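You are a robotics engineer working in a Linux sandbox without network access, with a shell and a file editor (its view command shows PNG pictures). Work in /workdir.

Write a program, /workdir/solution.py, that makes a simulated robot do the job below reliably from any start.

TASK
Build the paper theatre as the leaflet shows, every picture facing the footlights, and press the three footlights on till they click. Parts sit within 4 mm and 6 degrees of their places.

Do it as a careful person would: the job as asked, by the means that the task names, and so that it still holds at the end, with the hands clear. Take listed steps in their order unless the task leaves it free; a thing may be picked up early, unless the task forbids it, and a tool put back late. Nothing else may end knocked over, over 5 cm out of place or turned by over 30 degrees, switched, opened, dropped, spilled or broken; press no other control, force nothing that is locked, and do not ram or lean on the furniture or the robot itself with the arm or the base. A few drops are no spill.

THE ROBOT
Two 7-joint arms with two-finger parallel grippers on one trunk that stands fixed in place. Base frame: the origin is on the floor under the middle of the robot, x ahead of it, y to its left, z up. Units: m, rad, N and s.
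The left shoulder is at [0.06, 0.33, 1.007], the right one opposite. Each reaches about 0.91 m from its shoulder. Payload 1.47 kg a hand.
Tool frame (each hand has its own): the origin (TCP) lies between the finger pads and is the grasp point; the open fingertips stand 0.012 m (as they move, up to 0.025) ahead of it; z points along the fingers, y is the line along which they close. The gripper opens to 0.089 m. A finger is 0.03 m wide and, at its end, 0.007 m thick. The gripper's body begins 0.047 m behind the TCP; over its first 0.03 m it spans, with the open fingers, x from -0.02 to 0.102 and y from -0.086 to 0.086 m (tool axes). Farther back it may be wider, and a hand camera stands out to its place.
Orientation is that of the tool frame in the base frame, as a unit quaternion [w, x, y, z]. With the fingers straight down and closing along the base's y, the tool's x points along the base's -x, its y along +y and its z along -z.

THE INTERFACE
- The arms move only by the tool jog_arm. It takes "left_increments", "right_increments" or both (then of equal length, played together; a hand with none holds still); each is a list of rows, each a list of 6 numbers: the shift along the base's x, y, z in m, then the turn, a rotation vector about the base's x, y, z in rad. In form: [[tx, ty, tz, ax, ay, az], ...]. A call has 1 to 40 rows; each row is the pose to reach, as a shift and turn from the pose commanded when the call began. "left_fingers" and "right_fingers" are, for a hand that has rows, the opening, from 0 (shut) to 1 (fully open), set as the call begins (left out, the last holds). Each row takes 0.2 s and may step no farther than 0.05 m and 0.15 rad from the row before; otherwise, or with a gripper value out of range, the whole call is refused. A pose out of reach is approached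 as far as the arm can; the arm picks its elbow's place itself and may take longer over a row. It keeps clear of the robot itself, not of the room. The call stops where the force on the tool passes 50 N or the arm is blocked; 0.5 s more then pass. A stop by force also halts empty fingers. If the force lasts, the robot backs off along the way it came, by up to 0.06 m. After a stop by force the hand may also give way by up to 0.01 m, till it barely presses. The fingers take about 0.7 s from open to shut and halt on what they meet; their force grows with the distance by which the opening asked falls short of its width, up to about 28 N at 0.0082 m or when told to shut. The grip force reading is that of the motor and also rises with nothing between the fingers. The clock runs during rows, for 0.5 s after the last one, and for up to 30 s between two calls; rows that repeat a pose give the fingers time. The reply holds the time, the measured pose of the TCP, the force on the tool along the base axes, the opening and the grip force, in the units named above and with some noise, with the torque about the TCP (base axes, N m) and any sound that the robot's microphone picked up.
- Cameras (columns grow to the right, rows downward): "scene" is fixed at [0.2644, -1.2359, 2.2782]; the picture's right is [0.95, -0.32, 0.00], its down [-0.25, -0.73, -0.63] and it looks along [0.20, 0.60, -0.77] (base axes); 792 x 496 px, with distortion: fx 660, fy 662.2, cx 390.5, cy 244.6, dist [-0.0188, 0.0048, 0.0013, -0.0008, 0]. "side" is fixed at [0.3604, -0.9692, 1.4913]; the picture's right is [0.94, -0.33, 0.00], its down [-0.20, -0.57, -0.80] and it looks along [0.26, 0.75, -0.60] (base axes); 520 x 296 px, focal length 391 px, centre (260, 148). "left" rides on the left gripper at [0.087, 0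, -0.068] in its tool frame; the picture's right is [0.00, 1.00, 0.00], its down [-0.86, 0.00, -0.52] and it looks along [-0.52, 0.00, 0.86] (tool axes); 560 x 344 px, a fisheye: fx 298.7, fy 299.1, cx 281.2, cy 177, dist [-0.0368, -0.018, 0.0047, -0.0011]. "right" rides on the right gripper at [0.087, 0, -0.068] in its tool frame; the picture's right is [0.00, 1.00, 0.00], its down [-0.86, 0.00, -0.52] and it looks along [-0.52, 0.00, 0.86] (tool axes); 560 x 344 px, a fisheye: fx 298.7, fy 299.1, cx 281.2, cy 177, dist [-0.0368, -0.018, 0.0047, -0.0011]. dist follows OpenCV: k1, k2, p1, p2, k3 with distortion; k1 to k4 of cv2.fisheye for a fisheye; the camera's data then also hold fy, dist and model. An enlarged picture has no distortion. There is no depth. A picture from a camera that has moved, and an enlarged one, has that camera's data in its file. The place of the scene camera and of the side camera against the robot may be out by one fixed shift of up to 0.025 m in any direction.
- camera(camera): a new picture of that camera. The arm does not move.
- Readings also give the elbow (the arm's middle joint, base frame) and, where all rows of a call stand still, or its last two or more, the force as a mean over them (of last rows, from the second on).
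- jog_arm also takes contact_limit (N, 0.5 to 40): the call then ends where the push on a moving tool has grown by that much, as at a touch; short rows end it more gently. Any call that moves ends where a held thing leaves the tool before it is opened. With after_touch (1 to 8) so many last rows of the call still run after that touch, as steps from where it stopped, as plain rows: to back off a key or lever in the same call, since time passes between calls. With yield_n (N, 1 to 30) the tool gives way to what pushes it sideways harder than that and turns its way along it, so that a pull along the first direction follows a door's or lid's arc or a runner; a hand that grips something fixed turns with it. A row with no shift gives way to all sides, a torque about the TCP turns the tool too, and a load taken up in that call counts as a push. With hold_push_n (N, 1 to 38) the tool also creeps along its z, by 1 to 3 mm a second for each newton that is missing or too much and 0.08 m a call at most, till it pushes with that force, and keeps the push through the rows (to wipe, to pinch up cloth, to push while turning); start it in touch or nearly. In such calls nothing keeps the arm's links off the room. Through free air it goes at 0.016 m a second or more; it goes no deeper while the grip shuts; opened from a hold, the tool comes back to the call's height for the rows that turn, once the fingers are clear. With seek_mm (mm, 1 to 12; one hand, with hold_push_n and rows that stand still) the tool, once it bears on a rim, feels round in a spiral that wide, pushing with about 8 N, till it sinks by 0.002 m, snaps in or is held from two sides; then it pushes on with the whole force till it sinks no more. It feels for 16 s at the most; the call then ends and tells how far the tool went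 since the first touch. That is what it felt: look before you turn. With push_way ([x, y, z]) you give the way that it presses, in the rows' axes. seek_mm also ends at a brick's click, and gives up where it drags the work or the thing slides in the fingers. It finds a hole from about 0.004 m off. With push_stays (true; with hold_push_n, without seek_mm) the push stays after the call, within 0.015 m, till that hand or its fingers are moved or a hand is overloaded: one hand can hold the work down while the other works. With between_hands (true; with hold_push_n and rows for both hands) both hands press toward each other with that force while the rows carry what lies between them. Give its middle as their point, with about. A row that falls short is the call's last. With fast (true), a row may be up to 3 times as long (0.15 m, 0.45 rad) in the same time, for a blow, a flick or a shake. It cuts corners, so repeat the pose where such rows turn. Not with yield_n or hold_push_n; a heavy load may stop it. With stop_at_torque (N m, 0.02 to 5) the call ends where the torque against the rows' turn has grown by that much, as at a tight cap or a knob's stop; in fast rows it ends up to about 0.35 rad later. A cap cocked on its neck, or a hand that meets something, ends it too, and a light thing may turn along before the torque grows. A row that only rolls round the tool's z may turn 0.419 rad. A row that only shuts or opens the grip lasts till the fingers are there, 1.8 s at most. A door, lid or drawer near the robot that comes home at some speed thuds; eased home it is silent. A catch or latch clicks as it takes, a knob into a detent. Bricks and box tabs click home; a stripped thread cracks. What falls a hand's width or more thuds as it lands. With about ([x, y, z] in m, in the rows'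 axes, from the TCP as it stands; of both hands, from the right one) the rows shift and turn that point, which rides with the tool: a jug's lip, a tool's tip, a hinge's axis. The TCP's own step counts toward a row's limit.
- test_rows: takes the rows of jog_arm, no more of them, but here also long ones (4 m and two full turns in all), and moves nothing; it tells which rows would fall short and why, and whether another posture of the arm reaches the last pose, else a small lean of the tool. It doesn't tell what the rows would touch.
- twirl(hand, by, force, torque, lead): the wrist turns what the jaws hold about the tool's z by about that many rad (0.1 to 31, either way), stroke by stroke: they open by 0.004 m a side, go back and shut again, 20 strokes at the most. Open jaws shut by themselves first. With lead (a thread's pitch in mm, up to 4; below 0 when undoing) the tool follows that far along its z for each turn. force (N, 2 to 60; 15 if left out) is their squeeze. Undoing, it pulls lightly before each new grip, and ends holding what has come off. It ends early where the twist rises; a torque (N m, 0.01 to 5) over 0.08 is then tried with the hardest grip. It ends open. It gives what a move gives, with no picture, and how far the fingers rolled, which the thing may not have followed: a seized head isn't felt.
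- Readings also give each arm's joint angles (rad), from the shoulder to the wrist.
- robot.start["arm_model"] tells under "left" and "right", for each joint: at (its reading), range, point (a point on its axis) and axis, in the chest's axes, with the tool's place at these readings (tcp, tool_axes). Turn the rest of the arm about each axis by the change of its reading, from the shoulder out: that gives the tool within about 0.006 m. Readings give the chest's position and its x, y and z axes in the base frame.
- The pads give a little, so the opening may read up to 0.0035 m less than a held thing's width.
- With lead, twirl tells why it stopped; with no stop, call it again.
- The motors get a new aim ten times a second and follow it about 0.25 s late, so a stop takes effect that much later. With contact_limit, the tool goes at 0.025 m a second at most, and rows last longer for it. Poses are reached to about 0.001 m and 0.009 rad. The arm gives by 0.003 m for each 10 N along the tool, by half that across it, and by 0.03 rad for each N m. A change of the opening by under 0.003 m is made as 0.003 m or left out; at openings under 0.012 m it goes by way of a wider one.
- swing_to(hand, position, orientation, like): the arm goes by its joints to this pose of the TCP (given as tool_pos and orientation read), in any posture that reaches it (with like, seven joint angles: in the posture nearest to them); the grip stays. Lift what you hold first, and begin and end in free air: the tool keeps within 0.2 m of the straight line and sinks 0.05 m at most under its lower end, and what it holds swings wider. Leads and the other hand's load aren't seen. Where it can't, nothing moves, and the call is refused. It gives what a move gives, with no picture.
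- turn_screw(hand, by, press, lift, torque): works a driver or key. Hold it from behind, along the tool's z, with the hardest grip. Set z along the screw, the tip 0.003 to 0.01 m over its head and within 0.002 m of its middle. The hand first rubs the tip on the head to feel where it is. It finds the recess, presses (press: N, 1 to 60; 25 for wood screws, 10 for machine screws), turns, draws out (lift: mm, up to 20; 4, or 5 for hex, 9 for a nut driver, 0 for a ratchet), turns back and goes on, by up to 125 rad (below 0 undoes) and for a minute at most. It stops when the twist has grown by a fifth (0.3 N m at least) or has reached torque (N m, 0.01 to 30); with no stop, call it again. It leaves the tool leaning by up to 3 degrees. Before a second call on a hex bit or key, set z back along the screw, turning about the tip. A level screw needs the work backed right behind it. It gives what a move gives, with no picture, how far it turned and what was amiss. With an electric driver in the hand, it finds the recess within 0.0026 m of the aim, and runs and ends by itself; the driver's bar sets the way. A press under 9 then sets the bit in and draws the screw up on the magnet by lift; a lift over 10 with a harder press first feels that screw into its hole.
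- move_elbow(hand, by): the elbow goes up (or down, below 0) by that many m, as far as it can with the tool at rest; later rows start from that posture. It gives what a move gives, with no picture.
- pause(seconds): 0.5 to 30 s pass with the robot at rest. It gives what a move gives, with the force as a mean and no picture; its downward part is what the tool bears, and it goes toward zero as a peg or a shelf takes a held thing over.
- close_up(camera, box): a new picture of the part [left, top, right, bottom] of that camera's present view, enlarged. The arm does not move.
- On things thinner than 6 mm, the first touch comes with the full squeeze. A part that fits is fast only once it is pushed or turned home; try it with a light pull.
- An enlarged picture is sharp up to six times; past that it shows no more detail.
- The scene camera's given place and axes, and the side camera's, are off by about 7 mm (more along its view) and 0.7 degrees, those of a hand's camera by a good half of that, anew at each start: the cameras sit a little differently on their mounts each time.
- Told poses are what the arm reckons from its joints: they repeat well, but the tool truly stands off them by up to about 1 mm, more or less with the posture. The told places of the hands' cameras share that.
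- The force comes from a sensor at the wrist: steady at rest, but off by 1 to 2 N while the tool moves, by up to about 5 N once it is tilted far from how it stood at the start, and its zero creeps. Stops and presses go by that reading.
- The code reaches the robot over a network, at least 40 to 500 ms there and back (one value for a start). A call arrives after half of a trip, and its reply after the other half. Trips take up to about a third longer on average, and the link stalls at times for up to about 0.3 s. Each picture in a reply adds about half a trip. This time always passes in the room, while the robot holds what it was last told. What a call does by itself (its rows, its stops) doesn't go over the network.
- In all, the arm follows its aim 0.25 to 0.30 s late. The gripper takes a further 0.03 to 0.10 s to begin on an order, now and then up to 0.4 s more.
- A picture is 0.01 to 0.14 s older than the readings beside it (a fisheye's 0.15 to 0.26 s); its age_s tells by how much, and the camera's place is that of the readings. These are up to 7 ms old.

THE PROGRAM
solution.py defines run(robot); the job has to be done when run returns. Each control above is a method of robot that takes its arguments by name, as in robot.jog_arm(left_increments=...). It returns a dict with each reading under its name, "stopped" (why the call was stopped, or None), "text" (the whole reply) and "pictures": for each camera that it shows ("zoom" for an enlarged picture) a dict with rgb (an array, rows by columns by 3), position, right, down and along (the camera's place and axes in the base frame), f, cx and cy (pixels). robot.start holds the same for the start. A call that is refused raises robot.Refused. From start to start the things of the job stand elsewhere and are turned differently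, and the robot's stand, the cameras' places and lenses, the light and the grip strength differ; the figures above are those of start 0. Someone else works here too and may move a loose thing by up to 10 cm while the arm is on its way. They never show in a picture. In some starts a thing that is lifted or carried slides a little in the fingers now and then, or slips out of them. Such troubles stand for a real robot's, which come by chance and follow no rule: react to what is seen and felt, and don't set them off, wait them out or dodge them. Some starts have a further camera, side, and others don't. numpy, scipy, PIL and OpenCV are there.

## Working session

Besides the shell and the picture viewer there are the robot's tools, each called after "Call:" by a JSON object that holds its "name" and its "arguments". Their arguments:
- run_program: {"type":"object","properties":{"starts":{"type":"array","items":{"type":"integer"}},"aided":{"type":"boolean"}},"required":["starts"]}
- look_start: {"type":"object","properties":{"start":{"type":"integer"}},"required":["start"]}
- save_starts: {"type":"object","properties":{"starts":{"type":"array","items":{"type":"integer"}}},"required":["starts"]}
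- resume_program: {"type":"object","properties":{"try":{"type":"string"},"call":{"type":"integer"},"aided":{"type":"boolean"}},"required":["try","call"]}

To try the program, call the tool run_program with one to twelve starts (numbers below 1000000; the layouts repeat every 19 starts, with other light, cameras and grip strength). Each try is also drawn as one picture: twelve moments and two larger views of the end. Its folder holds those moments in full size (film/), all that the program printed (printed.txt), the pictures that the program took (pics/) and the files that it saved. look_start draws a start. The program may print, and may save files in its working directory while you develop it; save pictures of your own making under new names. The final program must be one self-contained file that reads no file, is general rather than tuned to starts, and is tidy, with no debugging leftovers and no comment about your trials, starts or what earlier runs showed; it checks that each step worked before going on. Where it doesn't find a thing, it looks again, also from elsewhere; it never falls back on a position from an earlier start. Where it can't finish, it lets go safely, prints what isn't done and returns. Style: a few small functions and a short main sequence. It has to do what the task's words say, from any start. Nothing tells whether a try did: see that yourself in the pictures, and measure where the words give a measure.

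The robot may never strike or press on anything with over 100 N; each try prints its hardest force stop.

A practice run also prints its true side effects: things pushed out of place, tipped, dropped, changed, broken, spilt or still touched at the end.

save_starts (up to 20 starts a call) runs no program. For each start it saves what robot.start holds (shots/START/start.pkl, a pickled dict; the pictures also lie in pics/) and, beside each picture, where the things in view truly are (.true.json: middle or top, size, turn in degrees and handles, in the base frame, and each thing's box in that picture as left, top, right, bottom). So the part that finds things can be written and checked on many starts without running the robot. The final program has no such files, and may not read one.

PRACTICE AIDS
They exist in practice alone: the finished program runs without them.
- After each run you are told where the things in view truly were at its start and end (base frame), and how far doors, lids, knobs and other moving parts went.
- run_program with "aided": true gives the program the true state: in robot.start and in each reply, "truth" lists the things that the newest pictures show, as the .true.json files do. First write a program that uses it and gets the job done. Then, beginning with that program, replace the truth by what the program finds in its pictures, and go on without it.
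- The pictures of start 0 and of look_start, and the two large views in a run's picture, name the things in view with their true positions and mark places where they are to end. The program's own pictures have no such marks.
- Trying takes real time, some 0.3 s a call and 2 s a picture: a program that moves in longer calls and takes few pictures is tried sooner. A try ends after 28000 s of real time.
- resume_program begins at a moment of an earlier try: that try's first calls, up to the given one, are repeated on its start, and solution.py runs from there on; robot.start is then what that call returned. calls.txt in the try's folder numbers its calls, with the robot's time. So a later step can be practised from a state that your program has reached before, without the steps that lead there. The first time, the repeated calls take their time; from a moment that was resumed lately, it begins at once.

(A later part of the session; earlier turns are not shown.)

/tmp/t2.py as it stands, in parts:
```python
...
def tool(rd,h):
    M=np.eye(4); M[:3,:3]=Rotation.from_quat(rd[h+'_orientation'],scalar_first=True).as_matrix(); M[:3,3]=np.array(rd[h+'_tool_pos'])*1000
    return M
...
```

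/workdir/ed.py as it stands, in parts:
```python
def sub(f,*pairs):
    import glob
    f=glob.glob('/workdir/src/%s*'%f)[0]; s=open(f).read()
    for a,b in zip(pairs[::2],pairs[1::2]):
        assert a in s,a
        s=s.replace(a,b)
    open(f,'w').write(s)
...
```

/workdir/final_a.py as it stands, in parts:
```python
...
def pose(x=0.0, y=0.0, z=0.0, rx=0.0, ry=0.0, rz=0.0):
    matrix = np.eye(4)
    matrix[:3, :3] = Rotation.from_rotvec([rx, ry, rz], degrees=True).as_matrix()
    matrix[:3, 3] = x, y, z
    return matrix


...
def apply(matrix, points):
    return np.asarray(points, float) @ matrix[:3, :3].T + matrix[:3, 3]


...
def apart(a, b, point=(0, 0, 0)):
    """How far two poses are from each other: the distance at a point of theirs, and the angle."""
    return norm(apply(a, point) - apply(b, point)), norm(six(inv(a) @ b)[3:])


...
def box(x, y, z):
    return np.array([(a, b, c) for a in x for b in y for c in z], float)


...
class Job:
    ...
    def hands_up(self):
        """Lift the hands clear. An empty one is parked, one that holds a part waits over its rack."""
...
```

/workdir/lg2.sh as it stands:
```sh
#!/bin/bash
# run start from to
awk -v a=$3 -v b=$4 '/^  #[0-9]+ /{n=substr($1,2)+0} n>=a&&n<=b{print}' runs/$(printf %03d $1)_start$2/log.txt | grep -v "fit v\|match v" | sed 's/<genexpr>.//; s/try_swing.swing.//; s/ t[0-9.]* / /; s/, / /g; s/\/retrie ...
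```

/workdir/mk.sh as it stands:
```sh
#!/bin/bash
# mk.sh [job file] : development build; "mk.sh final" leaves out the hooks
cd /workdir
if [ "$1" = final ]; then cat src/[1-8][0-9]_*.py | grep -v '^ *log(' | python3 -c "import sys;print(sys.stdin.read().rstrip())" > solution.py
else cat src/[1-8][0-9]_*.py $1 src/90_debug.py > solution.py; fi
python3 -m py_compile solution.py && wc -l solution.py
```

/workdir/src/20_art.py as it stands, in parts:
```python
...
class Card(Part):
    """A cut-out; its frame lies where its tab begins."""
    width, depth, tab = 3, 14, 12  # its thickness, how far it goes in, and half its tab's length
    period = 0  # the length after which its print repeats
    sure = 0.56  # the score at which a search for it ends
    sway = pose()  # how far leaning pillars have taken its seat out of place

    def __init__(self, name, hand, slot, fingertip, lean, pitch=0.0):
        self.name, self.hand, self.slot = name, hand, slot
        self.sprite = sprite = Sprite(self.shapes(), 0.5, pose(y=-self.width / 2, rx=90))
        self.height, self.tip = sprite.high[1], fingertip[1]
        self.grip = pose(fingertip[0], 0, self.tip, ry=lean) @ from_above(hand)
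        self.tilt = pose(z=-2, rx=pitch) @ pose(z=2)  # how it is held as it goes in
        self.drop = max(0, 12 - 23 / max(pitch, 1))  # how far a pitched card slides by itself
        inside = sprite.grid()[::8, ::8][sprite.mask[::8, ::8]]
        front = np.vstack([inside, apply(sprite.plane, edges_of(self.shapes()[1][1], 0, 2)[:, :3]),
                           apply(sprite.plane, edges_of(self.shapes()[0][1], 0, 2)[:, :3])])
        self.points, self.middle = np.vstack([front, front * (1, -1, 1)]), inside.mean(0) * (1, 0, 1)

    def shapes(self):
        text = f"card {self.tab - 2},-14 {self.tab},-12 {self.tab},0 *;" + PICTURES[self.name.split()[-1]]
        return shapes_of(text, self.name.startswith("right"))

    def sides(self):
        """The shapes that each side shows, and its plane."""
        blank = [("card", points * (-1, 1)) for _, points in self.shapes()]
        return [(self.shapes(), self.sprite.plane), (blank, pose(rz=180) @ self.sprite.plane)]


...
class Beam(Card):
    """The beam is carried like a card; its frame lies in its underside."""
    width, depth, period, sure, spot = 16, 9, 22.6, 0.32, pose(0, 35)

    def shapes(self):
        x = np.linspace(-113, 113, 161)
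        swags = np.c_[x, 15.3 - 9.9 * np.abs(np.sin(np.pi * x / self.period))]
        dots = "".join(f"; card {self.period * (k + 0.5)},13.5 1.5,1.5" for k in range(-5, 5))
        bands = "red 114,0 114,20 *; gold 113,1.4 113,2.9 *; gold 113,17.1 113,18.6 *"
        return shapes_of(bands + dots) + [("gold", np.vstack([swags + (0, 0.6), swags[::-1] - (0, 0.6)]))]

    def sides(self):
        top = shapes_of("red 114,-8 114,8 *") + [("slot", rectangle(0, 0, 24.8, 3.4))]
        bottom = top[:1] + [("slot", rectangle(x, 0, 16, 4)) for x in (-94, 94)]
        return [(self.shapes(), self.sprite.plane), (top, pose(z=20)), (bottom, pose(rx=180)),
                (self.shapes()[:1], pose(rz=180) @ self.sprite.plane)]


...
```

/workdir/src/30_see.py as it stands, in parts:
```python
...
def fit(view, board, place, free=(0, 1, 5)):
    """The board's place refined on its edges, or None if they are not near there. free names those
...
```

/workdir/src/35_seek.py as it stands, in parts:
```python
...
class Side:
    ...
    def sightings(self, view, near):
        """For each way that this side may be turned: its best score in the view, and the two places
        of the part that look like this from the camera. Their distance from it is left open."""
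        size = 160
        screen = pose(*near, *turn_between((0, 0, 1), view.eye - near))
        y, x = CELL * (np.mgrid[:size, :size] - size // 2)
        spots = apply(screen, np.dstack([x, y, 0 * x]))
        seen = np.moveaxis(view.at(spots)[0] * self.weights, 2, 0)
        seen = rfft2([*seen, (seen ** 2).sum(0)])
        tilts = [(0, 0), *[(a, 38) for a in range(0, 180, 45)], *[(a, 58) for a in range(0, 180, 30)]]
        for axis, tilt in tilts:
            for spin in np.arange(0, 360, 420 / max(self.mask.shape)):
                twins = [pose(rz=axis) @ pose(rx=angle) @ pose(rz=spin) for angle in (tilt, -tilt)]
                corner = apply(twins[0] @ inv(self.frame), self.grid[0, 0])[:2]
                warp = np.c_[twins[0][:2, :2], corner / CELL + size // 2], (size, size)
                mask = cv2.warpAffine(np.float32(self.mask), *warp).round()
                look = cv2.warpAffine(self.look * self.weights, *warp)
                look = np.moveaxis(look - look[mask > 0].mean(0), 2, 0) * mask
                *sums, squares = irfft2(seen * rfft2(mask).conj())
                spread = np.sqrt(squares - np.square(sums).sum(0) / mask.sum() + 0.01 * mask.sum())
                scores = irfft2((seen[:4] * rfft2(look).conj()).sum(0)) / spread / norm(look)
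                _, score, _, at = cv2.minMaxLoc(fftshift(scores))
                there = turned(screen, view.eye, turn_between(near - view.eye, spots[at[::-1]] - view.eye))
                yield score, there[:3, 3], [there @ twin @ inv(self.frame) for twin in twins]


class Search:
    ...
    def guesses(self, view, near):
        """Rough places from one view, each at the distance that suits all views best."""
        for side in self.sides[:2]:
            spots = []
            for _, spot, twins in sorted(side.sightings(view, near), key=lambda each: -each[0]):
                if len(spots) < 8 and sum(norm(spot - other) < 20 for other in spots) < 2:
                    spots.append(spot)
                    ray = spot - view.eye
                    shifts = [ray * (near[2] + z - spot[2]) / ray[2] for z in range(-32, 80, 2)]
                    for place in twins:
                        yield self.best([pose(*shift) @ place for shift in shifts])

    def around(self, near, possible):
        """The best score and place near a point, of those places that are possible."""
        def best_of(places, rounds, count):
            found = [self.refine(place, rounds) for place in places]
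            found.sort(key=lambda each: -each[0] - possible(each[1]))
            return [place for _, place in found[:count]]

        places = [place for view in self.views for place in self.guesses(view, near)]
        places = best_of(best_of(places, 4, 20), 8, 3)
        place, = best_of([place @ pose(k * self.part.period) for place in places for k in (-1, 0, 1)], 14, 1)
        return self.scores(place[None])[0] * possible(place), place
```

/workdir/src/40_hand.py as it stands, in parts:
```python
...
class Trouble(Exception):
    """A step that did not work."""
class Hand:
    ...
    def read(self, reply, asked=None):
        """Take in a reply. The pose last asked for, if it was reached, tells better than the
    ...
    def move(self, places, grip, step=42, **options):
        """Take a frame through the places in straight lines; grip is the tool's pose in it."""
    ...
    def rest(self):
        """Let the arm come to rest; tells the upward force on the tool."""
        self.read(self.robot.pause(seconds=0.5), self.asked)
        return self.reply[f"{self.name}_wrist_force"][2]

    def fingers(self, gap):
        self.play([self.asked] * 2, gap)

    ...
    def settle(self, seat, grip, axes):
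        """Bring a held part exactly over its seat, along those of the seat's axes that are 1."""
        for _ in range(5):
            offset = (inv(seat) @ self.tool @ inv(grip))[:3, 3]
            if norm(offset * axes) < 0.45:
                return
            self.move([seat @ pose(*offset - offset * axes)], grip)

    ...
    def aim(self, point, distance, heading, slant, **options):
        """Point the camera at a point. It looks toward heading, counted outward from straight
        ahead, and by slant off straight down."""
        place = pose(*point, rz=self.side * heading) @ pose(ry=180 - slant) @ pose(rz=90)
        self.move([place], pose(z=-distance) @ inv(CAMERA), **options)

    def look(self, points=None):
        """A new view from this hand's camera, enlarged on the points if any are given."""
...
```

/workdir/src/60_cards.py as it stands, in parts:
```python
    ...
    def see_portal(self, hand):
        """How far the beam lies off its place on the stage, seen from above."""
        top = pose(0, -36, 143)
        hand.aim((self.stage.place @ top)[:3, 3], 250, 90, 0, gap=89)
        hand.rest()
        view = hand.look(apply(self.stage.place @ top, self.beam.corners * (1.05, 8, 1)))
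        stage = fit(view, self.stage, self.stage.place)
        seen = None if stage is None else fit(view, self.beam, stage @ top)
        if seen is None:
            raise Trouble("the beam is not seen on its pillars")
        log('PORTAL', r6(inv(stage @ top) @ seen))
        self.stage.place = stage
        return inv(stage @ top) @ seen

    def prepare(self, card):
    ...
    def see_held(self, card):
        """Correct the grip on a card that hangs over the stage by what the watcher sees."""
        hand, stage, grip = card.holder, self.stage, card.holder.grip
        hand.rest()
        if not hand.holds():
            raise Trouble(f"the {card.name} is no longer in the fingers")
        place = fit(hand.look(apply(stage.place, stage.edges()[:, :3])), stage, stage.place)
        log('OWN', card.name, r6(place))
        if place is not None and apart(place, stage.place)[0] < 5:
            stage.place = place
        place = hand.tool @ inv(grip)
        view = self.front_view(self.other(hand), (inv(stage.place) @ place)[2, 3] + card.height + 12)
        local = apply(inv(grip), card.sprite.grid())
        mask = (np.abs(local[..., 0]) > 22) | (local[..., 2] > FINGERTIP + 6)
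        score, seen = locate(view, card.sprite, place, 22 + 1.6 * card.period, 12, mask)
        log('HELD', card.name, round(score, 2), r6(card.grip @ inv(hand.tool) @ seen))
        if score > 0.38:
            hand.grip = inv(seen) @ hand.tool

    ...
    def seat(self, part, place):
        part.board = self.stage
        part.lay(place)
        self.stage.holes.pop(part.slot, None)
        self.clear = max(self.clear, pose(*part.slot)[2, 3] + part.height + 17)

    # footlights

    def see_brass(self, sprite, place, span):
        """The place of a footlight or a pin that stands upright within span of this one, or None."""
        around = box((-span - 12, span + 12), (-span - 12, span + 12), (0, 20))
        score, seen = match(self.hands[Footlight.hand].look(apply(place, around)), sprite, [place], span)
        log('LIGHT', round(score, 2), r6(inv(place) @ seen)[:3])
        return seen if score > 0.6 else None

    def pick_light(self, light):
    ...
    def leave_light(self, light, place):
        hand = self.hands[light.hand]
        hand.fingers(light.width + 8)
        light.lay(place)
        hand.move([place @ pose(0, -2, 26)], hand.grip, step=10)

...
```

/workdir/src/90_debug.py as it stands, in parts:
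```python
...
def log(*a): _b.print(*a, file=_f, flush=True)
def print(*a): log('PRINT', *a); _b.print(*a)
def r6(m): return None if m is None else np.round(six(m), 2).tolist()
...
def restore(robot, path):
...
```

View /workdir/v/a.png

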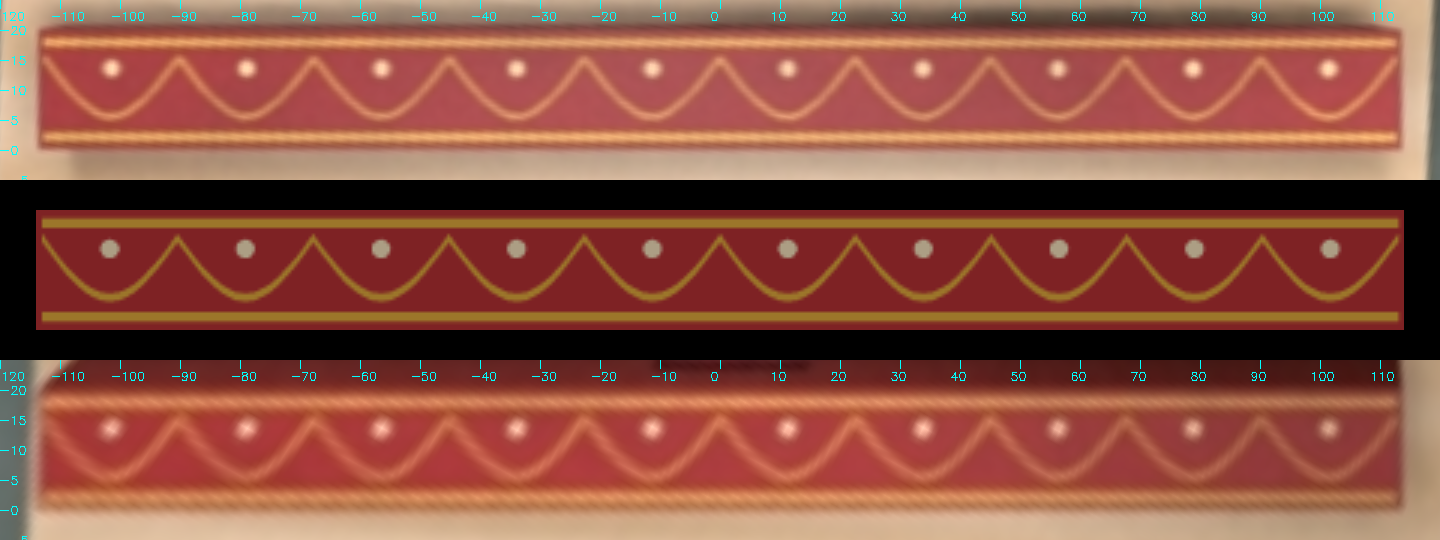

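```bash
cd /workdir && for s in 103 213 231 245 258 262 265 270; do echo "--- $s"; grep -h "^LIGHT\|^OVER\|^PUSHED\|footlight [0-9]*$\|^PRINT.*footl\|^MOUNT right" runs/062_start$s/log.txt | sed 's/, /,/g; s/LIGHT/L/; s/===== /\n/' | tr '\n' ' ' | sed 's/ \(left\|middle\|right\) footlight [0-9]/\n &/g'; echo; done; ./lg2.sh 62 103 450 458;  ./lg2.sh 62 258 362 369
```

```text
--- 103
MOUNT right [-1.3,5.29,15.0,-0.14,-0.01,-0.3] [550.93,-97.79,769.99,-0.0,-0.0,-93.1] 
  left footlight 410 L 0.93 [-0.15,-0.75,0.0] L 0.86 [-0.8,0.4,0.0] L 0.85 [0.6,-0.3,0.0] OVER [-0.05,-0.07,7.74] PUSHED [-0.1,-0.31,-0.84] True L 0.95 [-0.3,0.15,0.0] 
  middle footlight 432 L 0.94 [0.0,-0.6,0.0] L 0.86 [-1.1,0.8,0.0] L 0.86 [-0.15,0.0,0.0] OVER [-0.36,-0.0,8.07] PUSHED [0.11,-0.56,-1.82] True L 0.95 [0.6,0.0,0.0] 
  right footlight 450 L 0.95 [-0.3,-0.9,0.0] PRINT Trouble with the right footlight: the fingers missed the right footlight L 0.93 [0.9,4.8,0.0] L 0.95 [0.45,0.9,0.0] L 0.85 [-0.6,0.5,0.0] L 0.87 [0.45,-0.0,0.0] OVER [0.14,0.15,7.87] PUSHED [-0.05,-1.06,-1.7] True L 0.96 [-0.3,-0.3,0.0] PRINT The theatre is built and its footlights are on. 
--- 213
MOUNT right [-1.43,-0.63,-3.3,0.38,-0.05,0.05] [709.61,-185.69,769.5,0.0,0.0,-84.64] 
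  left footlight 453 L 0.95 [-0.45,-0.75,0.0] L 0.78 [-0.8,-0.4,0.0] L 0.83 [-0.15,0.3,-0.0] OVER [0.16,0.0,7.18] PUSHED [0.16,-0.14,-0.3] True L 0.95 [0.15,0.15,0.0] 
  middle footlight 475 L 0.95 [0.15,-0.15,0.0] L 0.85 [-0.9,-0.2,0.0] L 0.85 [-0.6,-0.45,0.0] OVER [-0.04,0.42,8.2] PUSHED [0.05,-0.16,-0.52] True L 0.95 [0.3,-0.45,0.0] 
  right footlight 493 L 0.96 [-0.15,-0.3,0.0] L 0.83 [-0.7,-0.2,0.0] L 0.85 [-0.45,0.0,0.0] OVER [0.23,-0.2,7.58] PUSHED [0.09,-0.22,-0.5] True L 0.95 [0.75,-0.6,0.0] PRINT The theatre is built and its footlights are on. 
--- 231
MOUNT right [2.6,1.95,3.07,0.24,-0.03,-0.16] [661.93,-150.06,769.17,0.0,0.0,-84.54] 
  left footlight 432 L 0.91 [-1.5,0.15,0.0] L 0.76 [-0.3,-0.9,0.0] L 0.83 [0.15,0.6,0.0] OVER [-0.3,0.13,8.1] PUSHED [-0.68,-0.03,-2.8] True L 0.91 [-0.45,0.0,0.0] 
  middle footlight 457 L 0.93 [-1.65,0.45,0.0] L 0.78 [-0.6,-0.4,0.0] L 0.83 [-0.45,0.15,-0.0] OVER [-0.52,0.2,7.28] PUSHED [-0.11,-1.53,-1.43] False PRINT Trouble with the middle footlight: stopped in row 20 (right hand): the held thing left the tool; the commanded pose is now the measured one L 0.94 [-0.6,5.85,0.0] PRINT Trouble with the middle footlight: the fingers missed the middle footlight L 0.89 [3.15,3.6,0.0] L 0.94 [-0.15,1.5,0.0] L 0.86 [0.7,1.7,0.0] L 0.9 [0.45,-0.15,0.0] OVER [0.09,0.37,7.67] PUSHED [0.18,-0.51,-2.45] True L 0.95 [0.15,0.0,0.0] 
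  right footlight 544 L 0.95 [0.75,0.9,0.0] L 0.86 [1.1,2.2,0.0] L 0.91 [-0.75,0.3,0.0] OVER [0.37,-0.1,7.13] PUSHED [0.23,-1.66,-0.85] False PRINT Trouble with the right footlight: the right footlight did not go on its pin L 0.92 [1.8,3.6,0.0] L 0.95 [-0.45,1.5,0.0] L 0.86 [0.5,1.1,0.0] L 0.89 [-0.15,-0.6,0.0] OVER [0.09,0.3,8.3] PUSHED [0.27,-0.41,-2.77] True L 0.93 [0.3,0.45,0.0] PRINT The theatre is built and its footlights are on. 
--- 245
MOUNT right [0.3,2.4,-3.99,-0.17,-0.29,0.31] [580.7,-96.99,769.74,-0.0,-0.0,-96.5] 
  left footlight 407 L 0.62 [-0.3,-1.2,0.0] L 0.82 [0.4,0.6,0.0] L 0.85 [0.15,0.15,0.0] OVER [0.17,0.33,7.81] PUSHED [-0.06,-0.24,-0.88] True L 0.94 [0.15,0.0,0.0] 
  middle footlight 433 L 0.85 [-0.75,-1.5,0.0] L 0.76 [0.4,0.9,0.0] L 0.84 [-0.3,0.6,0.0] OVER [-0.18,0.34,7.77] PUSHED [0.07,-0.16,-0.83] True L 0.92 [-0.15,-0.3,0.0] 
  right footlight 450 L 0.92 [-0.3,-1.2,0.0] L 0.76 [0.3,0.7,0.0] L 0.85 [-0.6,0.3,0.0] OVER [0.41,-0.27,7.89] PUSHED [0.23,-0.35,-1.08] True L 0.92 [0.3,-0.3,0.0] PRINT The theatre is built and its footlights are on. 
--- 258
MOUNT right [-0.03,3.13,5.69,-0.17,-0.14,-0.09] [618.54,-46.12,769.74,-0.0,-0.0,-93.44] 
  left footlight 447 L 0.86 [0.0,-0.45,0.0] L 0.88 [-0.5,0.3,0.0] L 0.87 [0.6,-0.15,0.0] OVER [0.05,0.08,7.41] PUSHED [0.1,0.12,-0.24] True L 0.96 [0.45,0.0,0.0] 
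  middle footlight 469 L 0.92 [0.0,-0.75,0.0] L 0.84 [-0.3,0.5,0.0] L 0.86 [-0.0,0.3,0.0] OVER [0.3,0.11,7.89] PUSHED [-0.21,-0.02,-0.15] True L 0.95 [0.15,-0.15,0.0] 
  right footlight 486 L 0.95 [0.0,-0.45,0.0] L 0.85 [-0.3,0.5,0.0] L 0.86 [-0.45,-0.15,0.0] OVER [-0.05,0.03,7.69] PUSHED [0.23,-0.09,0.02] True L 0.95 [0.15,-0.3,0.0] PRINT The theatre is built and its footlights are on. 
--- 262
MOUNT right [-4.41,3.47,6.01,-0.2,0.29,-0.25] [701.35,-101.77,770.13,0.0,0.0,-89.29] 
  left footlight 421 L 0.89 [0.45,-0.9,0.0] L 0.77 [-0.5,-0.8,0.0] L 0.81 [-0.0,-0.0,0.0] OVER [-0.63,-0.45,7.8] PUSHED [-0.28,-0.35,-0.86] True L 0.95 [0.15,-0.15,0.0] 
  middle footlight 448 L 0.94 [0.45,-0.9,0.0] L 0.73 [-0.8,-0.7,0.0] L 0.82 [0.3,-0.15,0.0] OVER [0.01,0.25,7.8] PUSHED [0.41,-0.15,-0.7] True L 0.94 [0.0,-0.45,0.0] 
  right footlight 465 L 0.95 [0.45,-0.75,0.0] L 0.78 [-0.6,-0.8,0.0] L 0.83 [-0.3,-0.15,0.0] OVER [0.14,-0.24,7.7] PUSHED [0.04,0.04,-0.37] True L 0.94 [-0.15,-0.15,0.0] PRINT The theatre is built and its footlights are on. 
--- 265
MOUNT right [1.27,3.69,1.4,0.01,-0.27,-0.31] [650.75,-130.74,769.48,-0.0,-0.0,-93.17] 
  left footlight 439 L 0.88 [0.45,-0.75,0.0] L 0.74 [0.0,-0.8,0.0] L 0.83 [-0.3,0.45,0.0] OVER [0.31,-0.2,7.52] PUSHED [-0.03,-1.38,-1.11] False PRINT Trouble with the left footlight: the left footlight did not go on its pin L 0.93 [-0.0,5.7,0.0] L 0.84 [-0.9,-0.3,0.0] L 0.79 [1.5,0.4,0.0] L 0.84 [0.15,0.45,0.0] OVER [0.06,0.18,6.87] PUSHED [-0.16,-0.88,-2.49] True L 0.94 [-0.15,-0.15,0.0] 
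  middle footlight 504 L 0.91 [0.15,-0.15,0.0] L 0.85 [1.5,0.8,0.0] L 0.88 [0.3,-0.45,0.0] OVER [-0.35,-0.61,7.35] PUSHED [0.31,-0.27,-2.13] True L 0.95 [0.3,0.45,0.0] 
  right footlight 526 L 0.92 [0.15,-0.6,0.0] L 0.84 [1.9,1.1,0.0] L 0.88 [-0.3,0.45,0.0] OVER [0.22,0.18,8.24] PUSHED [-0.08,-1.75,-2.21] False PRINT Trouble with the right footlight: the right footlight did not go on its pin L 0.87 [0.9,3.45,0.0] L 0.93 [-0.3,0.6,0.0] L 0.86 [1.9,0.1,0.0] L 0.88 [-0.3,-0.75,0.0] OVER [0.03,-0.25,7.44] PUSHED [0.35,-0.82,-3.44] False PUSHED [-0.22,-0.64,-2.12] True L 0.87 [-0.3,1.65,0.0] PRINT The theatre is built and its footlights are on. 
--- 270
MOUNT right [1.09,-0.32,-1.72,0.02,-0.37,0.17] [710.37,-185.81,770.22,0.0,0.0,-84.55] 
  left footlight 414 L 0.89 [-0.3,-0.75,0.0] L 0.86 [-0.6,1.7,0.0] L 0.88 [-0.6,0.3,0.0] OVER [0.0,-0.26,7.21] PUSHED [-0.05,-0.46,-0.89] True L 0.95 [0.0,-0.3,0.0] 
  middle footlight 436 L 0.9 [-0.15,-1.05,0.0] L 0.83 [-0.6,1.6,0.0] L 0.87 [-0.15,0.3,0.0] OVER [-0.1,-0.21,7.99] PUSHED [0.02,-0.82,-1.11] True L 0.94 [-0.0,0.15,0.0] 
  right footlight 453 L 0.94 [-0.45,-0.75,0.0] L 0.82 [-0.8,1.4,0.0] L 0.89 [-0.9,-0.15,0.0] OVER [0.15,-0.17,8.09] PUSHED [0.02,-0.53,-1.93] True L 0.93 [0.15,-0.15,0.0] PRINT The theatre is built and its footlights are on. 
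  #450 r put_light n9 at [401.9 -270.0 829.6] e [-0.1 -0.3 -0.2 -0.2 0.0 -0.0] F [-0.1 -0.2 -0.4] gap 23.2 0.0 
===== right footlight 450
  #451 r pick_light n9 at [477.4 -420.4 834.2] e [-0.9 -0.4 0.1 -0.1 -0.1 0.0] F [0.0 0.0 -0.3] gap 60.1 0.1 
  #452 view 98 r see_brass/pick_light (560 560)
LIGHT 0.95 [-0.3 -0.9 0.0]
  #453 r fingers/grasp/pick_light n2 at [478.4 -420.0 834.1] e [0.4 0.1 -0.1 -0.1 -0.1 0.0] F [-0.2 -0.1 -0.3] gap 34.1 0.0 
  #454 r grasp/pick_light n2 at [477.3 -419.6 817.4] e [-0.1 0.1 -0.0 -0.1 -0.1 0.0] F [-0.3 0.2 -0.5] gap 34.1 0.0 
  #455 r grasp/pick_light n2 at [477.5 -419.8 789.2] e [0.1 -0.1 0.1 -0.1 0.0 0.0] F [0.2 0.1 -0.4] gap 34.1 0.1 
GRIP right footlight [0.13 0.06 0.04 -0.05 -0.1 0.01]
  #456 r fingers/shut/grasp/pick_light n2 at [477.5 -419.7 789.2] e [0.1 0.0 0.0 -0.1 0.0 0.0] F [0.2 0.0 -0.5] gap 0.0 20.6 
  #457 r fingers/shut/grasp/pick_light n2 at [477.5 -419.7 789.2] e [0.0 0.0 0.0 -0.1 0.0 0.0] F [0.1 0.0 -0.4] gap 34.1 0.0 
PRINT Trouble with the right footlight: the fingers missed the right footlight
  #458 r hands_up/take_stock n17 at [478.0 -419.7 1101.8] e [0.5 0.0 0.6 -0.0 -0.2 0.0] F [-0.1 0.1 -0.6] gap 34.1 0.1 
  #362 view 79 r still_there/pick (560 560)
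  #363 r fingers/grasp/pick n2 at [668.5 -316.1 954.2] e [0.3 -0.1 -0.4 -0.1 0.0 0.2] F [0.1 -0.2 0.1] gap 34.4 0.1 
  #364 r grasp/pick n5 at [667.2 -315.7 819.2] e [-0.6 -0.7 -0.6 0.0 -0.0 -0.2] F [-0.1 0.0 -0.2] gap 34.4 0.1 
  #365 r grasp/pick n2 at [667.7 -315.4 789.5] e [-0.1 -0.4 0.7 0.0 -0.0 -0.2] F [0.1 -0.2 0.1] gap 34.4 0.1 
GRIP beam [0.41 -0.1 0.66 0.0 0.0 -0.2]
  #366 r fingers/shut/grasp/pick n2 at [667.7 -315.4 789.6] e [-0.1 -0.3 0.6 0.0 -0.0 -0.1] F [0.1 -0.2 0.1] gap 0.0 22.7 
  #367 r fingers/shut/grasp/pick n2 at [667.7 -315.4 789.6] e [-0.1 -0.2 0.4 0.0 -0.0 -0.1] F [0.0 -0.2 0.0] gap 33.9 0.0 
PRINT Trouble with the beam: the fingers missed the beam
  #368 r hands_up/take_stock n17 at [667.8 -315.0 1069.6] e [0.1 0.4 -0.5 -0.0 -0.2 -0.0] F [-0.1 -0.3 0.0] gap 33.9 0.0 
  #369 l hands_up/take_stock n9 at [384.6 69.8 1071.0] e [-0.1 0.1 0.9 -0.0 -0.0 0.0] F [-0.4 0.3 -0.1] gap 0.0 22.7 
```

```bash
cd /workdir && ./lg2.sh 62 231 445 476 q | grep -v "view\|pick_light"; ./lg2.sh 62 265 452 463 q| grep -v "view\|pick_light"; python3 - <<'E'
import glob,re
# all first pushes in runs with logs
for d in sorted(glob.glob('/workdir/runs/0[456]*')):
    try: L=open(d+'/log.txt').read().split('\n')
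    except: continue
    r=[]
    for i,l in enumerate(L):
        if l.startswith('PUSHED'):
            p=[x for x in L[i-3:i] if 'press' in x][-1]
            r.append(l[7:].replace(' ','').replace('True','').replace('False','FAIL')); at=re.search(r'at (\[.*?\])',p)[1]; g=re.search(r'gap \S+ (\S+)',p)[1]
    if r: print(d[14:],'L%d'%(int(d.split('start')[1])%19),at,g,*r)
E
```

```text
LIGHT 0.76 [-0.3 -0.9 0.0]
LIGHT 0.83 [0.15 0.6 0.0]
  #448 r press/put_light n8 at [507.8 -94.8 808.5] e [-0.6 -0.0 0.3 0.0 0.0 0.1] F [-0.9 2.1 1.3] gap 14.7 21.6 q [1.9 1.0 -1.1 2.2 2.7 0.1 -1.4] 
  #449 r settle/press/put_light n2 at [507.8 -94.8 808.6] e [-0.6 -0.0 0.1 0.0 0.0 0.1] F [-1.1 2.2 1.4] gap 14.7 22.0 q [1.9 1.0 -1.1 2.2 2.7 0.1 -1.4] 
  #450 r settle/press/put_light n2 at [507.8 -94.8 808.6] e [-0.6 -0.0 0.0 0.0 0.0 0.1] F [-1.1 2.2 1.5] gap 14.7 22.2 q [1.9 1.0 -1.1 2.2 2.7 0.1 -1.4] 
  #451 r settle/press/put_light n2 at [508.5 -94.5 808.8] e [0.1 0.3 0.2 0.0 0.0 0.1] F [-0.9 1.9 1.4] gap 14.7 22.1 q [1.9 1.0 -1.1 2.2 2.7 0.1 -1.4] 
OVER [-0.3 0.13 8.1]
  #453 r press/put_light n18 at [508.6 -94.0 798.0] e [0.2 0.8 -1.7 -0.2 0.5 -0.0] F [-2.5 2.9 -3.9] gap 14.7 22.3 q [1.9 1.0 -1.1 2.2 2.7 0.1 -1.4] 
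     TEXT heard: snap
PUSHED [-0.68 -0.03 -2.8] True
  #454 r fingers/leave_light/put_light n2 at [508.9 -94.0 797.8] e [0.5 0.5 -1.4 -0.1 0.5 0.1] F [-1.0 2.1 1.3] gap 23.1 0.1 q [1.9 1.0 -1.1 2.2 2.7 0.1 -1.4] 
  #455 r leave_light/put_light n5 at [506.8 -95.9 827.0] e [-0.2 -0.9 0.3 0.0 0.0 0.1] F [-1.0 2.2 1.3] gap 23.1 0.1 q [2.0 1.0 -1.2 2.3 2.6 0.1 -1.4] 
LIGHT 0.91 [-0.45 0.0 0.0]
  #457 r put_light n9 at [512.0 -330.7 831.2] e [0.2 -0.5 0.5 0.0 0.0 0.1] F [-0.8 2.1 1.2] gap 23.1 0.0 q [1.7 1.0 -1.5 2.7 2.6 0.8 -1.7] 
===== middle footlight 457
LIGHT 0.93 [-1.65 0.45 0.0]
GRIP middle footlight [0.46 0.12 -0.13 0.0 0.04 -0.11]
  #464 r put_light n28 at [498.8 -149.9 814.4] e [0.2 -0.2 0.4 -0.1 -0.2 0.0] F [-0.9 2.2 1.1] gap 14.7 21.6 q [2.0 1.0 -1.2 2.4 2.7 0.2 -1.6] 
LIGHT 0.78 [-0.6 -0.4 0.0]
LIGHT 0.83 [-0.45 0.15 -0.0]
  #468 r press/put_light n12 at [511.7 -148.7 808.3] e [0.2 0.7 -0.2 -0.1 -0.2 0.0] F [-0.9 2.4 1.4] gap 14.7 21.9 q [1.9 1.0 -1.2 2.4 2.7 0.2 -1.5] 
  #469 r settle/press/put_light n2 at [511.7 -148.7 808.4] e [0.2 0.7 0.1 -0.0 -0.2 0.2] F [-0.9 2.1 1.3] gap 14.7 21.7 q [1.9 1.0 -1.2 2.4 2.7 0.2 -1.5] 
  #470 r settle/press/put_light n2 at [510.9 -149.8 808.2] e [-0.6 -0.4 -0.2 -0.1 -0.2 0.0] F [-0.9 2.1 1.5] gap 14.7 22.0 q [1.9 1.0 -1.2 2.4 2.7 0.2 -1.5] 
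  #471 r settle/press/put_light n2 at [511.0 -149.7 808.2] e [-0.5 -0.3 -0.0 -0.1 -0.2 0.0] F [-0.9 2.2 1.1] gap 14.7 21.6 q [1.9 1.0 -1.2 2.4 2.7 0.2 -1.5] 
  #472 r settle/press/put_light n2 at [511.8 -148.9 808.3] e [0.3 0.5 0.1 0.3 0.2 0.1] F [-0.8 2.1 1.1] gap 14.7 21.7 q [1.9 1.0 -1.2 2.4 2.7 0.2 -1.5] 
  #473 r settle/press/put_light n2 at [511.8 -149.0 808.3] e [0.3 0.4 0.0 0.3 0.2 0.1] F [-0.9 2.2 1.3] gap 14.7 21.6 q [1.9 1.0 -1.2 2.4 2.7 0.2 -1.5] 
OVER [-0.52 0.2 7.28]
  #475 r press/put_light n18 at [510.1 -149.3 799.6] e [-1.4 0.1 -0.4 -0.0 0.2 0.2] F [-5.0 3.3 1.5] gap 14.7 22.5 q [1.9 1.0 -1.2 2.4 2.7 0.3 -1.5] 
PUSHED [-0.11 -1.53 -1.43] False
  #476 r press/put_light n3 at [510.4 -149.2 803.0] e [-1.1 0.2 -0.0 0.0 0.1 0.1] F [-5.0 3.5 2.6] gap 14.7 21.9 q [1.9 1.0 -1.2 2.4 2.7 0.3 -1.5] 
NOTE pull
LIGHT 0.74 [0.0 -0.8 0.0]
LIGHT 0.83 [-0.3 0.45 0.0]
  #455 r press/put_light n8 at [505.8 -85.4 808.2] e [-0.2 -0.3 -0.1 0.1 0.1 -0.1] F [-0.6 2.8 -2.0] gap 14.9 23.3 q [1.9 1.0 -1.1 2.2 2.7 0.0 -1.4] 
OVER [0.31 -0.2 7.52]
  #457 r press/put_light n18 at [504.7 -85.0 799.7] e [-1.3 0.1 -0.1 0.0 0.2 -0.3] F [-3.1 1.9 -1.1] gap 14.9 23.9 q [1.9 1.1 -1.1 2.2 2.6 0.1 -1.3] 
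PUSHED [-0.03 -1.38 -1.11] False
  #458 r press/put_light n3 at [504.5 -84.9 803.1] e [-1.5 0.2 0.3 0.1 0.2 -0.1] F [-3.5 1.8 -0.7] gap 14.9 24.3 q [1.9 1.0 -1.1 2.2 2.6 0.1 -1.3] 
NOTE pull
  #460 r take_back/put_light n29 at [565.9 -366.1 796.3] e [0.9 0.1 -0.1 -0.2 -0.1 0.2] F [-0.9 3.0 -2.5] gap 14.9 23.4 q [1.4 1.2 -1.3 2.5 2.6 1.1 -1.8] 
  #461 r take_back/put_light n5 at [566.1 -365.6 788.3] e [1.1 0.6 -0.1 -0.2 -0.1 0.3] F [-1.0 2.8 -2.0] gap 14.9 23.5 q [1.4 1.2 -1.3 2.5 2.6 1.1 -1.8] 
  #462 r fingers/leave_light/take_back/put_light n2 at [566.1 -365.6 788.3] e [0.8 0.4 -0.1 -0.2 -0.1 0.2] F [-0.8 3.0 -2.4] gap 23.2 0.1 q [1.4 1.2 -1.3 2.5 2.6 1.1 -1.8
  #463 r leave_light/take_back/put_light n5 at [563.4 -367.0 813.9] e [0.4 -0.6 -0.5 -0.2 -0.1 0.2] F [-0.6 2.8 -2.4] gap 23.2 0.0 q [1.4 1.2 -1.4 2.6 2.5 1.1 -1.7] 
PRINT Trouble with the left footlight: the left footlight did not go on its pin
040_start24 L5 [508.3, -150.5, 797.4] 24.9 [0.26,1.06,0.68]FAIL [0.13,1.05,0.88]FAIL [1.02,0.1,-0.87] [0.07,1.2,0.86]FAIL [0.03,0.43,-0.51] [-0.0,-0.2,-0.66]
046_start31 L12 [506.8, -141.3, 799.3] 27.7 [-0.16,-0.39,0.23] [0.47,0.07,0.2] [0.09,-0.12,-0.06]
046_start33 L14 [461.4, -152.6, 798.8] 28.0 [-0.09,-0.16,0.81] [-0.08,-0.37,1.09] [-0.17,-0.71,-0.96]
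046_start34 L15 [507.1, -146.7, 799.4] 28.3 [-0.25,-0.3,0.24] [-0.22,-0.03,0.25] [0.07,-0.12,-0.01]
046_start35 L16 [459.4, -109.1, 799.5] 27.5 [0.03,-0.31,-0.71] [-0.09,0.0,-0.67] [0.18,-0.52,-0.27]
046_start37 L18 [503.8, -199.0, 800.7] 27.7 [-0.04,-0.17,0.49] [-0.07,-0.38,0.46] [0.02,-0.2,0.46]
046_start44 L6 [518.3, -46.2, 798.6] 23.4 [-0.24,-0.26,-1.05] [0.06,-0.0,-0.77] [-0.2,-0.46,-1.19]
050_start44 L6 [518.4, -46.4, 798.5] 24.0 [0.05,-0.39,-1.1] [0.18,-0.43,-0.37] [-0.21,-0.48,-1.29]
062_start103 L8 [405.7, -144.5, 797.9] 26.1 [-0.1,-0.31,-0.84] [0.11,-0.56,-1.82] [-0.05,-1.06,-1.7]
062_start213 L4 [522.3, -252.3, 799.3] 27.8 [0.16,-0.14,-0.3] [0.05,-0.16,-0.52] [0.09,-0.22,-0.5]
062_start225 L16 [458.2, -112.2, 798.1] 27.7 [0.33,-0.53,-1.22] [-0.32,-0.35,-1.48] [0.13,-0.43,-2.32]
062_start231 L3 [512.4, -205.2, 797.9] 21.6 [-0.68,-0.03,-2.8] [-0.11,-1.53,-1.43]FAIL [0.18,-0.51,-2.45] [0.23,-1.66,-0.85]FAIL [0.27,-0.41,-2.77]
062_start245 L17 [418.5, -165.2, 798.8] 27.3 [-0.06,-0.24,-0.88] [0.07,-0.16,-0.83] [0.23,-0.35,-1.08]
062_start247 L0 [507.5, -212.3, 798.7] 27.9 [-0.16,-0.37,0.38] [-0.18,-0.17,-0.33] [-0.34,-0.95,-0.91]
062_start258 L11 [477.1, -92.4, 799.5] 27.5 [0.1,0.12,-0.24] [-0.21,-0.02,-0.15] [0.23,-0.09,0.02]
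062_start262 L15 [522.9, -144.0, 799.8] 25.9 [-0.28,-0.35,-0.86] [0.41,-0.15,-0.7] [0.04,0.04,-0.37]
062_start265 L18 [506.8, -194.7, 798.9] 23.8 [-0.03,-1.38,-1.11]FAIL [-0.16,-0.88,-2.49] [0.31,-0.27,-2.13] [-0.08,-1.75,-2.21]FAIL [0.35,-0.82,-3.44]FAIL [-0.22,-0.64,-2.12]
062_start270 L4 [524.6, -253.1, 797.5] 27.3 [-0.05,-0.46,-0.89] [0.02,-0.82,-1.11] [0.02,-0.53,-1.93]
062_start278 L12 [513.4, -128.7, 798.8] 25.5 [-0.22,-0.16,-1.65] [0.1,-0.18,-1.59] [-0.21,0.2,-1.35]
```

```bash
cd /workdir && cp -r src src_v6 && python3 - <<'E'
from ed import *
sub('20','''    period = 0  # the length after which its print repeats
''','''    period = 0  # the length after which its print repeats
    twins = [pose()]  # the poses in which it looks about the same
''','''    width, depth, period, sure, spot = 16, 9, 22.6, 0.32, pose(0, 35)
''','''    width, depth, period, sure, spot = 16, 9, 22.6, 0.32, pose(0, 35)
    twins = [pose(11.3 * k, 0, 10, rx=roll) @ pose(ry=flip) @ pose(z=-10)
             for k, roll, flip in product(range(-2, 3), range(0, 360, 90), (0, 180))]
''')
sub('35','''        place, = best_of([place @ pose(k * self.part.period) for place in places for k in (-1, 0, 1)], 14, 1)
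''','''        places = best_of([place @ twin for place in places for twin in self.part.twins], 5, 3)
        place, = best_of(3 * places, 14, 1)
''','twins = [pose(rz=axis)','pair = [pose(rz=axis)','apply(twins[0]','apply(pair[0]','np.c_[twins[0]','np.c_[pair[0]','[there @ twin @ inv(self.frame) for twin in twins]','[there @ turn @ inv(self.frame) for turn in pair]','_, spot, twins in','_, spot, pair in','for place in twins:','for place in pair:')
sub('60','''        self.stage.holes.pop(part.slot, None)
''','''        self.stage.holes.pop(part.slot, None)
        if isinstance(part, Backdrop):  # it hides the stage's back edge, all but the ends
            x, y = self.stage.outline[:, :2].T
            self.stage.outline = self.stage.outline[(y < part.slot[1]) | (np.abs(x) > 100)]
''','''        if place is not None and apart(place, stage.place)[0] < 5:
''','''        if place is not None and apart(place, stage.place)[0] < 5 and card.name != "beam":
''','''        seen = None if stage is None else fit(view, self.beam, stage @ top)
        if seen is None:
            raise Trouble("the beam is not seen on its pillars")
        log('PORTAL', r6(inv(stage @ top) @ seen))
        self.stage.place = stage
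        return inv(stage @ top) @ seen
''','''        if stage is not None:
            self.stage.place = stage
        seen = fit(view, self.beam, self.stage.place @ top)
        if seen is None:
            raise Trouble("the beam is not seen on its pillars")
        log('PORTAL', r6(inv(self.stage.place @ top) @ seen))
        return inv(self.stage.place @ top) @ seen
''')
E
grep -n '"footlight"\|"pin"' src/20_art.py; cat > e.py <<'E'
FROM=3
def run(robot):
    job=restore(robot,'062_start231/ck457'); hand=job.hands['right']; left=job.hands['left']; stage=job.stage
    def side(seat): left.look(apply(seat,box((-20,20),(-20,20),(0,30))))
    for light in job.parts[-2:]:
        job.pick_light(light)
        u, v, _ = (inv(stage.place) @ hand.tool @ inv(hand.grip))[:3, 3]
        spots = (u, v), (min(u, 190), v), (150, -68), light.slot, (light.slot[0], -81.5)
        way = [stage.place @ pose(*spot, 13) for spot in spots]
        hand.move(way, hand.grip, step=20); hand.rest()
        seat = job.see_brass(light.pin, stage.place @ pose(*light.slot), 4)
        seen = job.see_brass(light.sprite, hand.tool @ inv(hand.grip), 7)
        grip=inv(seen)@hand.tool
        hand.move([seat @ pose(z=12), seat @ pose(z=7.5)], grip, step=3)
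        hand.settle(seat, grip, (1, 1, 0))
        hand.rest(); f0=np.array(hand.reply['right_wrist_force']); t0=np.array(hand.reply['right_torque'])
        def tell(z):
            snap='snap' in hand.reply['text']; hand.rest()
            f=seat[:3,:3].T@(hand.reply['right_wrist_force']-f0)
            print(z,r6(inv(seat)@hand.tool@inv(grip)),'F',f.round(1),snap,round(hand.gap,1)); return snap,f
        for z in np.arange(6,-9,-1.):
            hand.move([seat@pose(0,-0.28*max(0,5.5-z),z)],grip)
            snap,f=tell(z)
            if snap or light is job.parts[-1] and f[2]>4: break
        if not snap:
            hand.fingers(23); job.see_brass(light.sprite,seat@pose(z=3),7)
            hand.move([seat@pose(0,0,16)],grip); hand.fingers(12); job.see_brass(light.sprite,seat@pose(z=3),7)
            for z in np.arange(15,0,-1.):
                hand.move([seat@pose(0,-0.28*max(0,12-z),z)],grip)
                snap,f=tell(z)
                if snap or f[2]>25: break
        job.leave_light(light,seat); job.see_brass(light.sprite,seat,7)
        hand.move([stage.place @ pose(180, -70, 30)], hand.grip)
    job.hands_up(); left.aim(seat[:3,3],250,5,65); side(seat)
E
./mk.sh e.py
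```

```text
43:    "footlight": "birch 0,0 10,10; gold 0,0 7.5,7.5; white 0,0.3 5.7,5.7",
44:    "pin": "birch 0,0 3.4,3.4; gold 0,0 1.9,2",
205:    sprite = Sprite(shapes_of(PICTURES["footlight"]), 0.15, pose(z=10), weights=(0, 1, 0))
206:    pin = Sprite(shapes_of(PICTURES["pin"]), 0.1, pose(z=3), weights=(0, 1, 0))
1820 solution.py
```

Call:
{"name": "resume_program", "arguments": {"try": "062_start231", "call": 457}}

```text
start 231: the program ran to its end; ended at 895 s after 88 calls; force stops 0; side effects: theatre light on the floor; picture: runs/063_start231/film.png
truly, at the start (base frame, m): theatre stage middle [0.662, -0.15, 0.758], turned -85.0 degrees; night sky backdrop middle [0.768, 0.135, 0.814], turned -90.0 degrees; pine cut-out middle [0.71, 0.21, 0.81], turned -90.0 degrees; pine cut-out middle [0.781, -0.502, 0.81], turned -85.0 degrees; cottage cut-out middle [0.644, -0.363, 0.782], turned -85.0 degrees; left oak cut-out middle [0.777, -0.434, 0.809], turned -85.0 degrees; right oak cut-out middle [0.708, 0.063, 0.809], turned -90.0 degrees; deer cut-out middle [0.645, 0.136, 0.785], turned -90.0 degrees; fern cut-out middle [0.645, 0.21, 0.77], turned -90.0 degrees; fern cut-out middle [0.655, -0.502, 0.77], turned -85.0 degrees; fox cut-out middle [0.645, 0.06, 0.774], turned -90.0 degrees; toadstool cut-out middle [0.65, -0.433, 0.769], turned -85.0 degrees; hare cut-out middle [0.59, 0.21, 0.773], turned -90.0 degrees; left curtain pillar middle [0.708, 0.133, 0.819], turned -90.0 degrees; right curtain pillar middle [0.77, -0.35, 0.819], turned -85.0 degrees; star crest middle [0.59, 0.105, 0.768], turned -90.0 degrees
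truly, at the end (base frame, m): theatre stage middle [0.588, -0.149, 0.758], turned -90.0 degrees; night sky backdrop middle [0.656, -0.148, 0.825], turned -90.0 degrees; pine cut-out middle [0.63, -0.088, 0.821], turned -90.0 degrees; pine cut-out middle [0.631, -0.209, 0.821], turned -90.0 degrees; cottage cut-out middle [0.63, -0.144, 0.793], turned -90.0 degrees; left oak cut-out middle [0.604, -0.079, 0.82], turned -90.0 degrees; right oak cut-out middle [0.605, -0.218, 0.82], turned -90.0 degrees; deer cut-out middle [0.604, -0.174, 0.796], turned -90.0 degrees; fern cut-out middle [0.578, -0.088, 0.781], turned -90.0 degrees; fern cut-out middle [0.579, -0.209, 0.781], turned -90.0 degrees; fox cut-out middle [0.578, -0.135, 0.785], turned -90.0 degrees; toadstool cut-out middle [0.552, -0.111, 0.78], turned -90.0 degrees; hare cut-out middle [0.552, -0.18, 0.784], turned -89.0 degrees; left curtain pillar middle [0.552, -0.063, 0.83], turned -90.0 degrees; right curtain pillar middle [0.553, -0.236, 0.83], turned -90.0 degrees; star crest middle [0.552, -0.149, 0.923], turned -90.0 degrees
6.0 [0.17, -0.21, 5.62, 0.1, 0.08, -0.03] F [-0.1 -0.1  0.2] False 14.7
5.0 [0.16, -0.24, 5.27, -0.16, -0.28, -0.08] F [0.  0.1 0.4] False 14.7
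4.0 [-0.04, -0.13, 4.77, -0.16, -0.28, -0.08] F [0.1 0.7 2.1] False 14.7
3.0 [-0.04, -0.22, 3.68, 0.46, 0.12, -0.14] F [0.6 1.9 3.4] False 14.7
2.0 [-0.02, -0.25, 3.44, 0.2, -0.03, 0.17] F [0.8 1.7 4.6] False 14.7
1.0 [-0.03, -0.47, 3.1, 0.56, 0.02, 0.07] F [0.8 3.4 7.6] False 14.7
0.0 [-0.15, -0.95, 1.74, 0.2, 0.12, -0.14] F [0.6 3.2 8.7] False 14.7
-1.0 [0.04, -1.17, 0.97, 0.35, 0.12, -0.14] F [ 0.3  2.9 11.3] False 14.7
-2.0 [0.09, -1.48, -0.61, -0.06, -0.28, 0.17] F [ 0.2  2.3 11.8] False 14.7
-3.0 [0.07, -1.78, -2.61, -0.06, -0.18, -0.03] F [ 0.2  2.7 11.7] False 14.7
-4.0 [0.04, -1.85, -2.96, 0.2, 0.07, -0.04] F [ 0.4  2.6 12.8] False 14.7
-5.0 [0.03, -1.77, -2.9, 0.56, 0.12, -0.14] F [ 0.2  4.9 16.5] False 14.7
-6.0 [0.04, -1.91, -2.98, 0.1, 0.08, -0.03] F [ 0.1  4.  20.6] False 14.7
-7.0 [-0.01, -1.84, -2.99, 0.61, 0.02, -0.19] F [ 0.3  7.  27.7] False 14.7
-8.0 [-0.01, -1.84, -3.05, 0.81, 0.02, -0.19] F [-0.3  8.5 35.3] False 14.7
15.0 [-0.31, 0.02, 14.79, -0.06, -0.08, -0.24] F [-0.2 -0.2 -0.2] False 14.7
14.0 [-0.31, 0.02, 14.79, -0.06, -0.08, -0.24] F [ 0.   0.  -0.2] False 14.7
13.0 [-0.24, 0.15, 12.84, 0.2, 0.23, 0.17] F [0.  0.  0.2] False 14.7
12.0 [-0.01, -0.09, 11.59, -0.06, -0.08, 0.27] F [ 0.1 -0.   0.1] False 14.7
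11.0 [-0.2, 0.12, 10.69, -0.06, -0.08, 0.27] F [ 0.2 -0.   0.1] False 14.7
10.0 [-0.21, 0.12, 10.69, -0.06, -0.08, -0.24] F [ 0.2 -0.1 -0.1] False 14.7
9.0 [0.57, -0.89, 8.69, -0.06, -0.08, -0.24] F [0.1 0.1 0. ] False 14.7
8.0 [-0.15, -1.13, 8.61, 0.05, 0.08, -0.04] F [0.  0.1 0. ] False 14.7
7.0 [-0.2, -1.13, 7.11, 0.05, 0.13, 0.12] F [-0.1  0.  -0.1] False 14.7
6.0 [0.69, -1.74, 6.11, 0.05, 0.13, 0.12] F [-0.2  0.  -0.1] False 14.7
5.0 [0.03, -2.53, 5.11, 0.05, 0.08, -0.04] F [ 0.   0.2 -0.1] False 14.7
4.0 [-0.32, -2.23, 3.91, 0.05, 0.13, 0.12] F [-0.1  0.1  0.2] False 14.7
3.0 [-0.02, -2.23, 2.81, 0.05, 0.13, 0.12] F [ 0.1 -0.3 -0.1] False 14.7
2.0 [-0.83, -3.12, 1.81, 0.05, 0.13, 0.12] F [0.  0.1 0. ] False 14.7
1.0 [0.67, -2.74, 0.71, 0.05, 0.13, 0.12] F [-0.2  0.3  0.1] False 14.7
<run_path>.Trouble: stopped in row 16 (right hand): the held thing left the tool; the commanded pose is now the measured one
```

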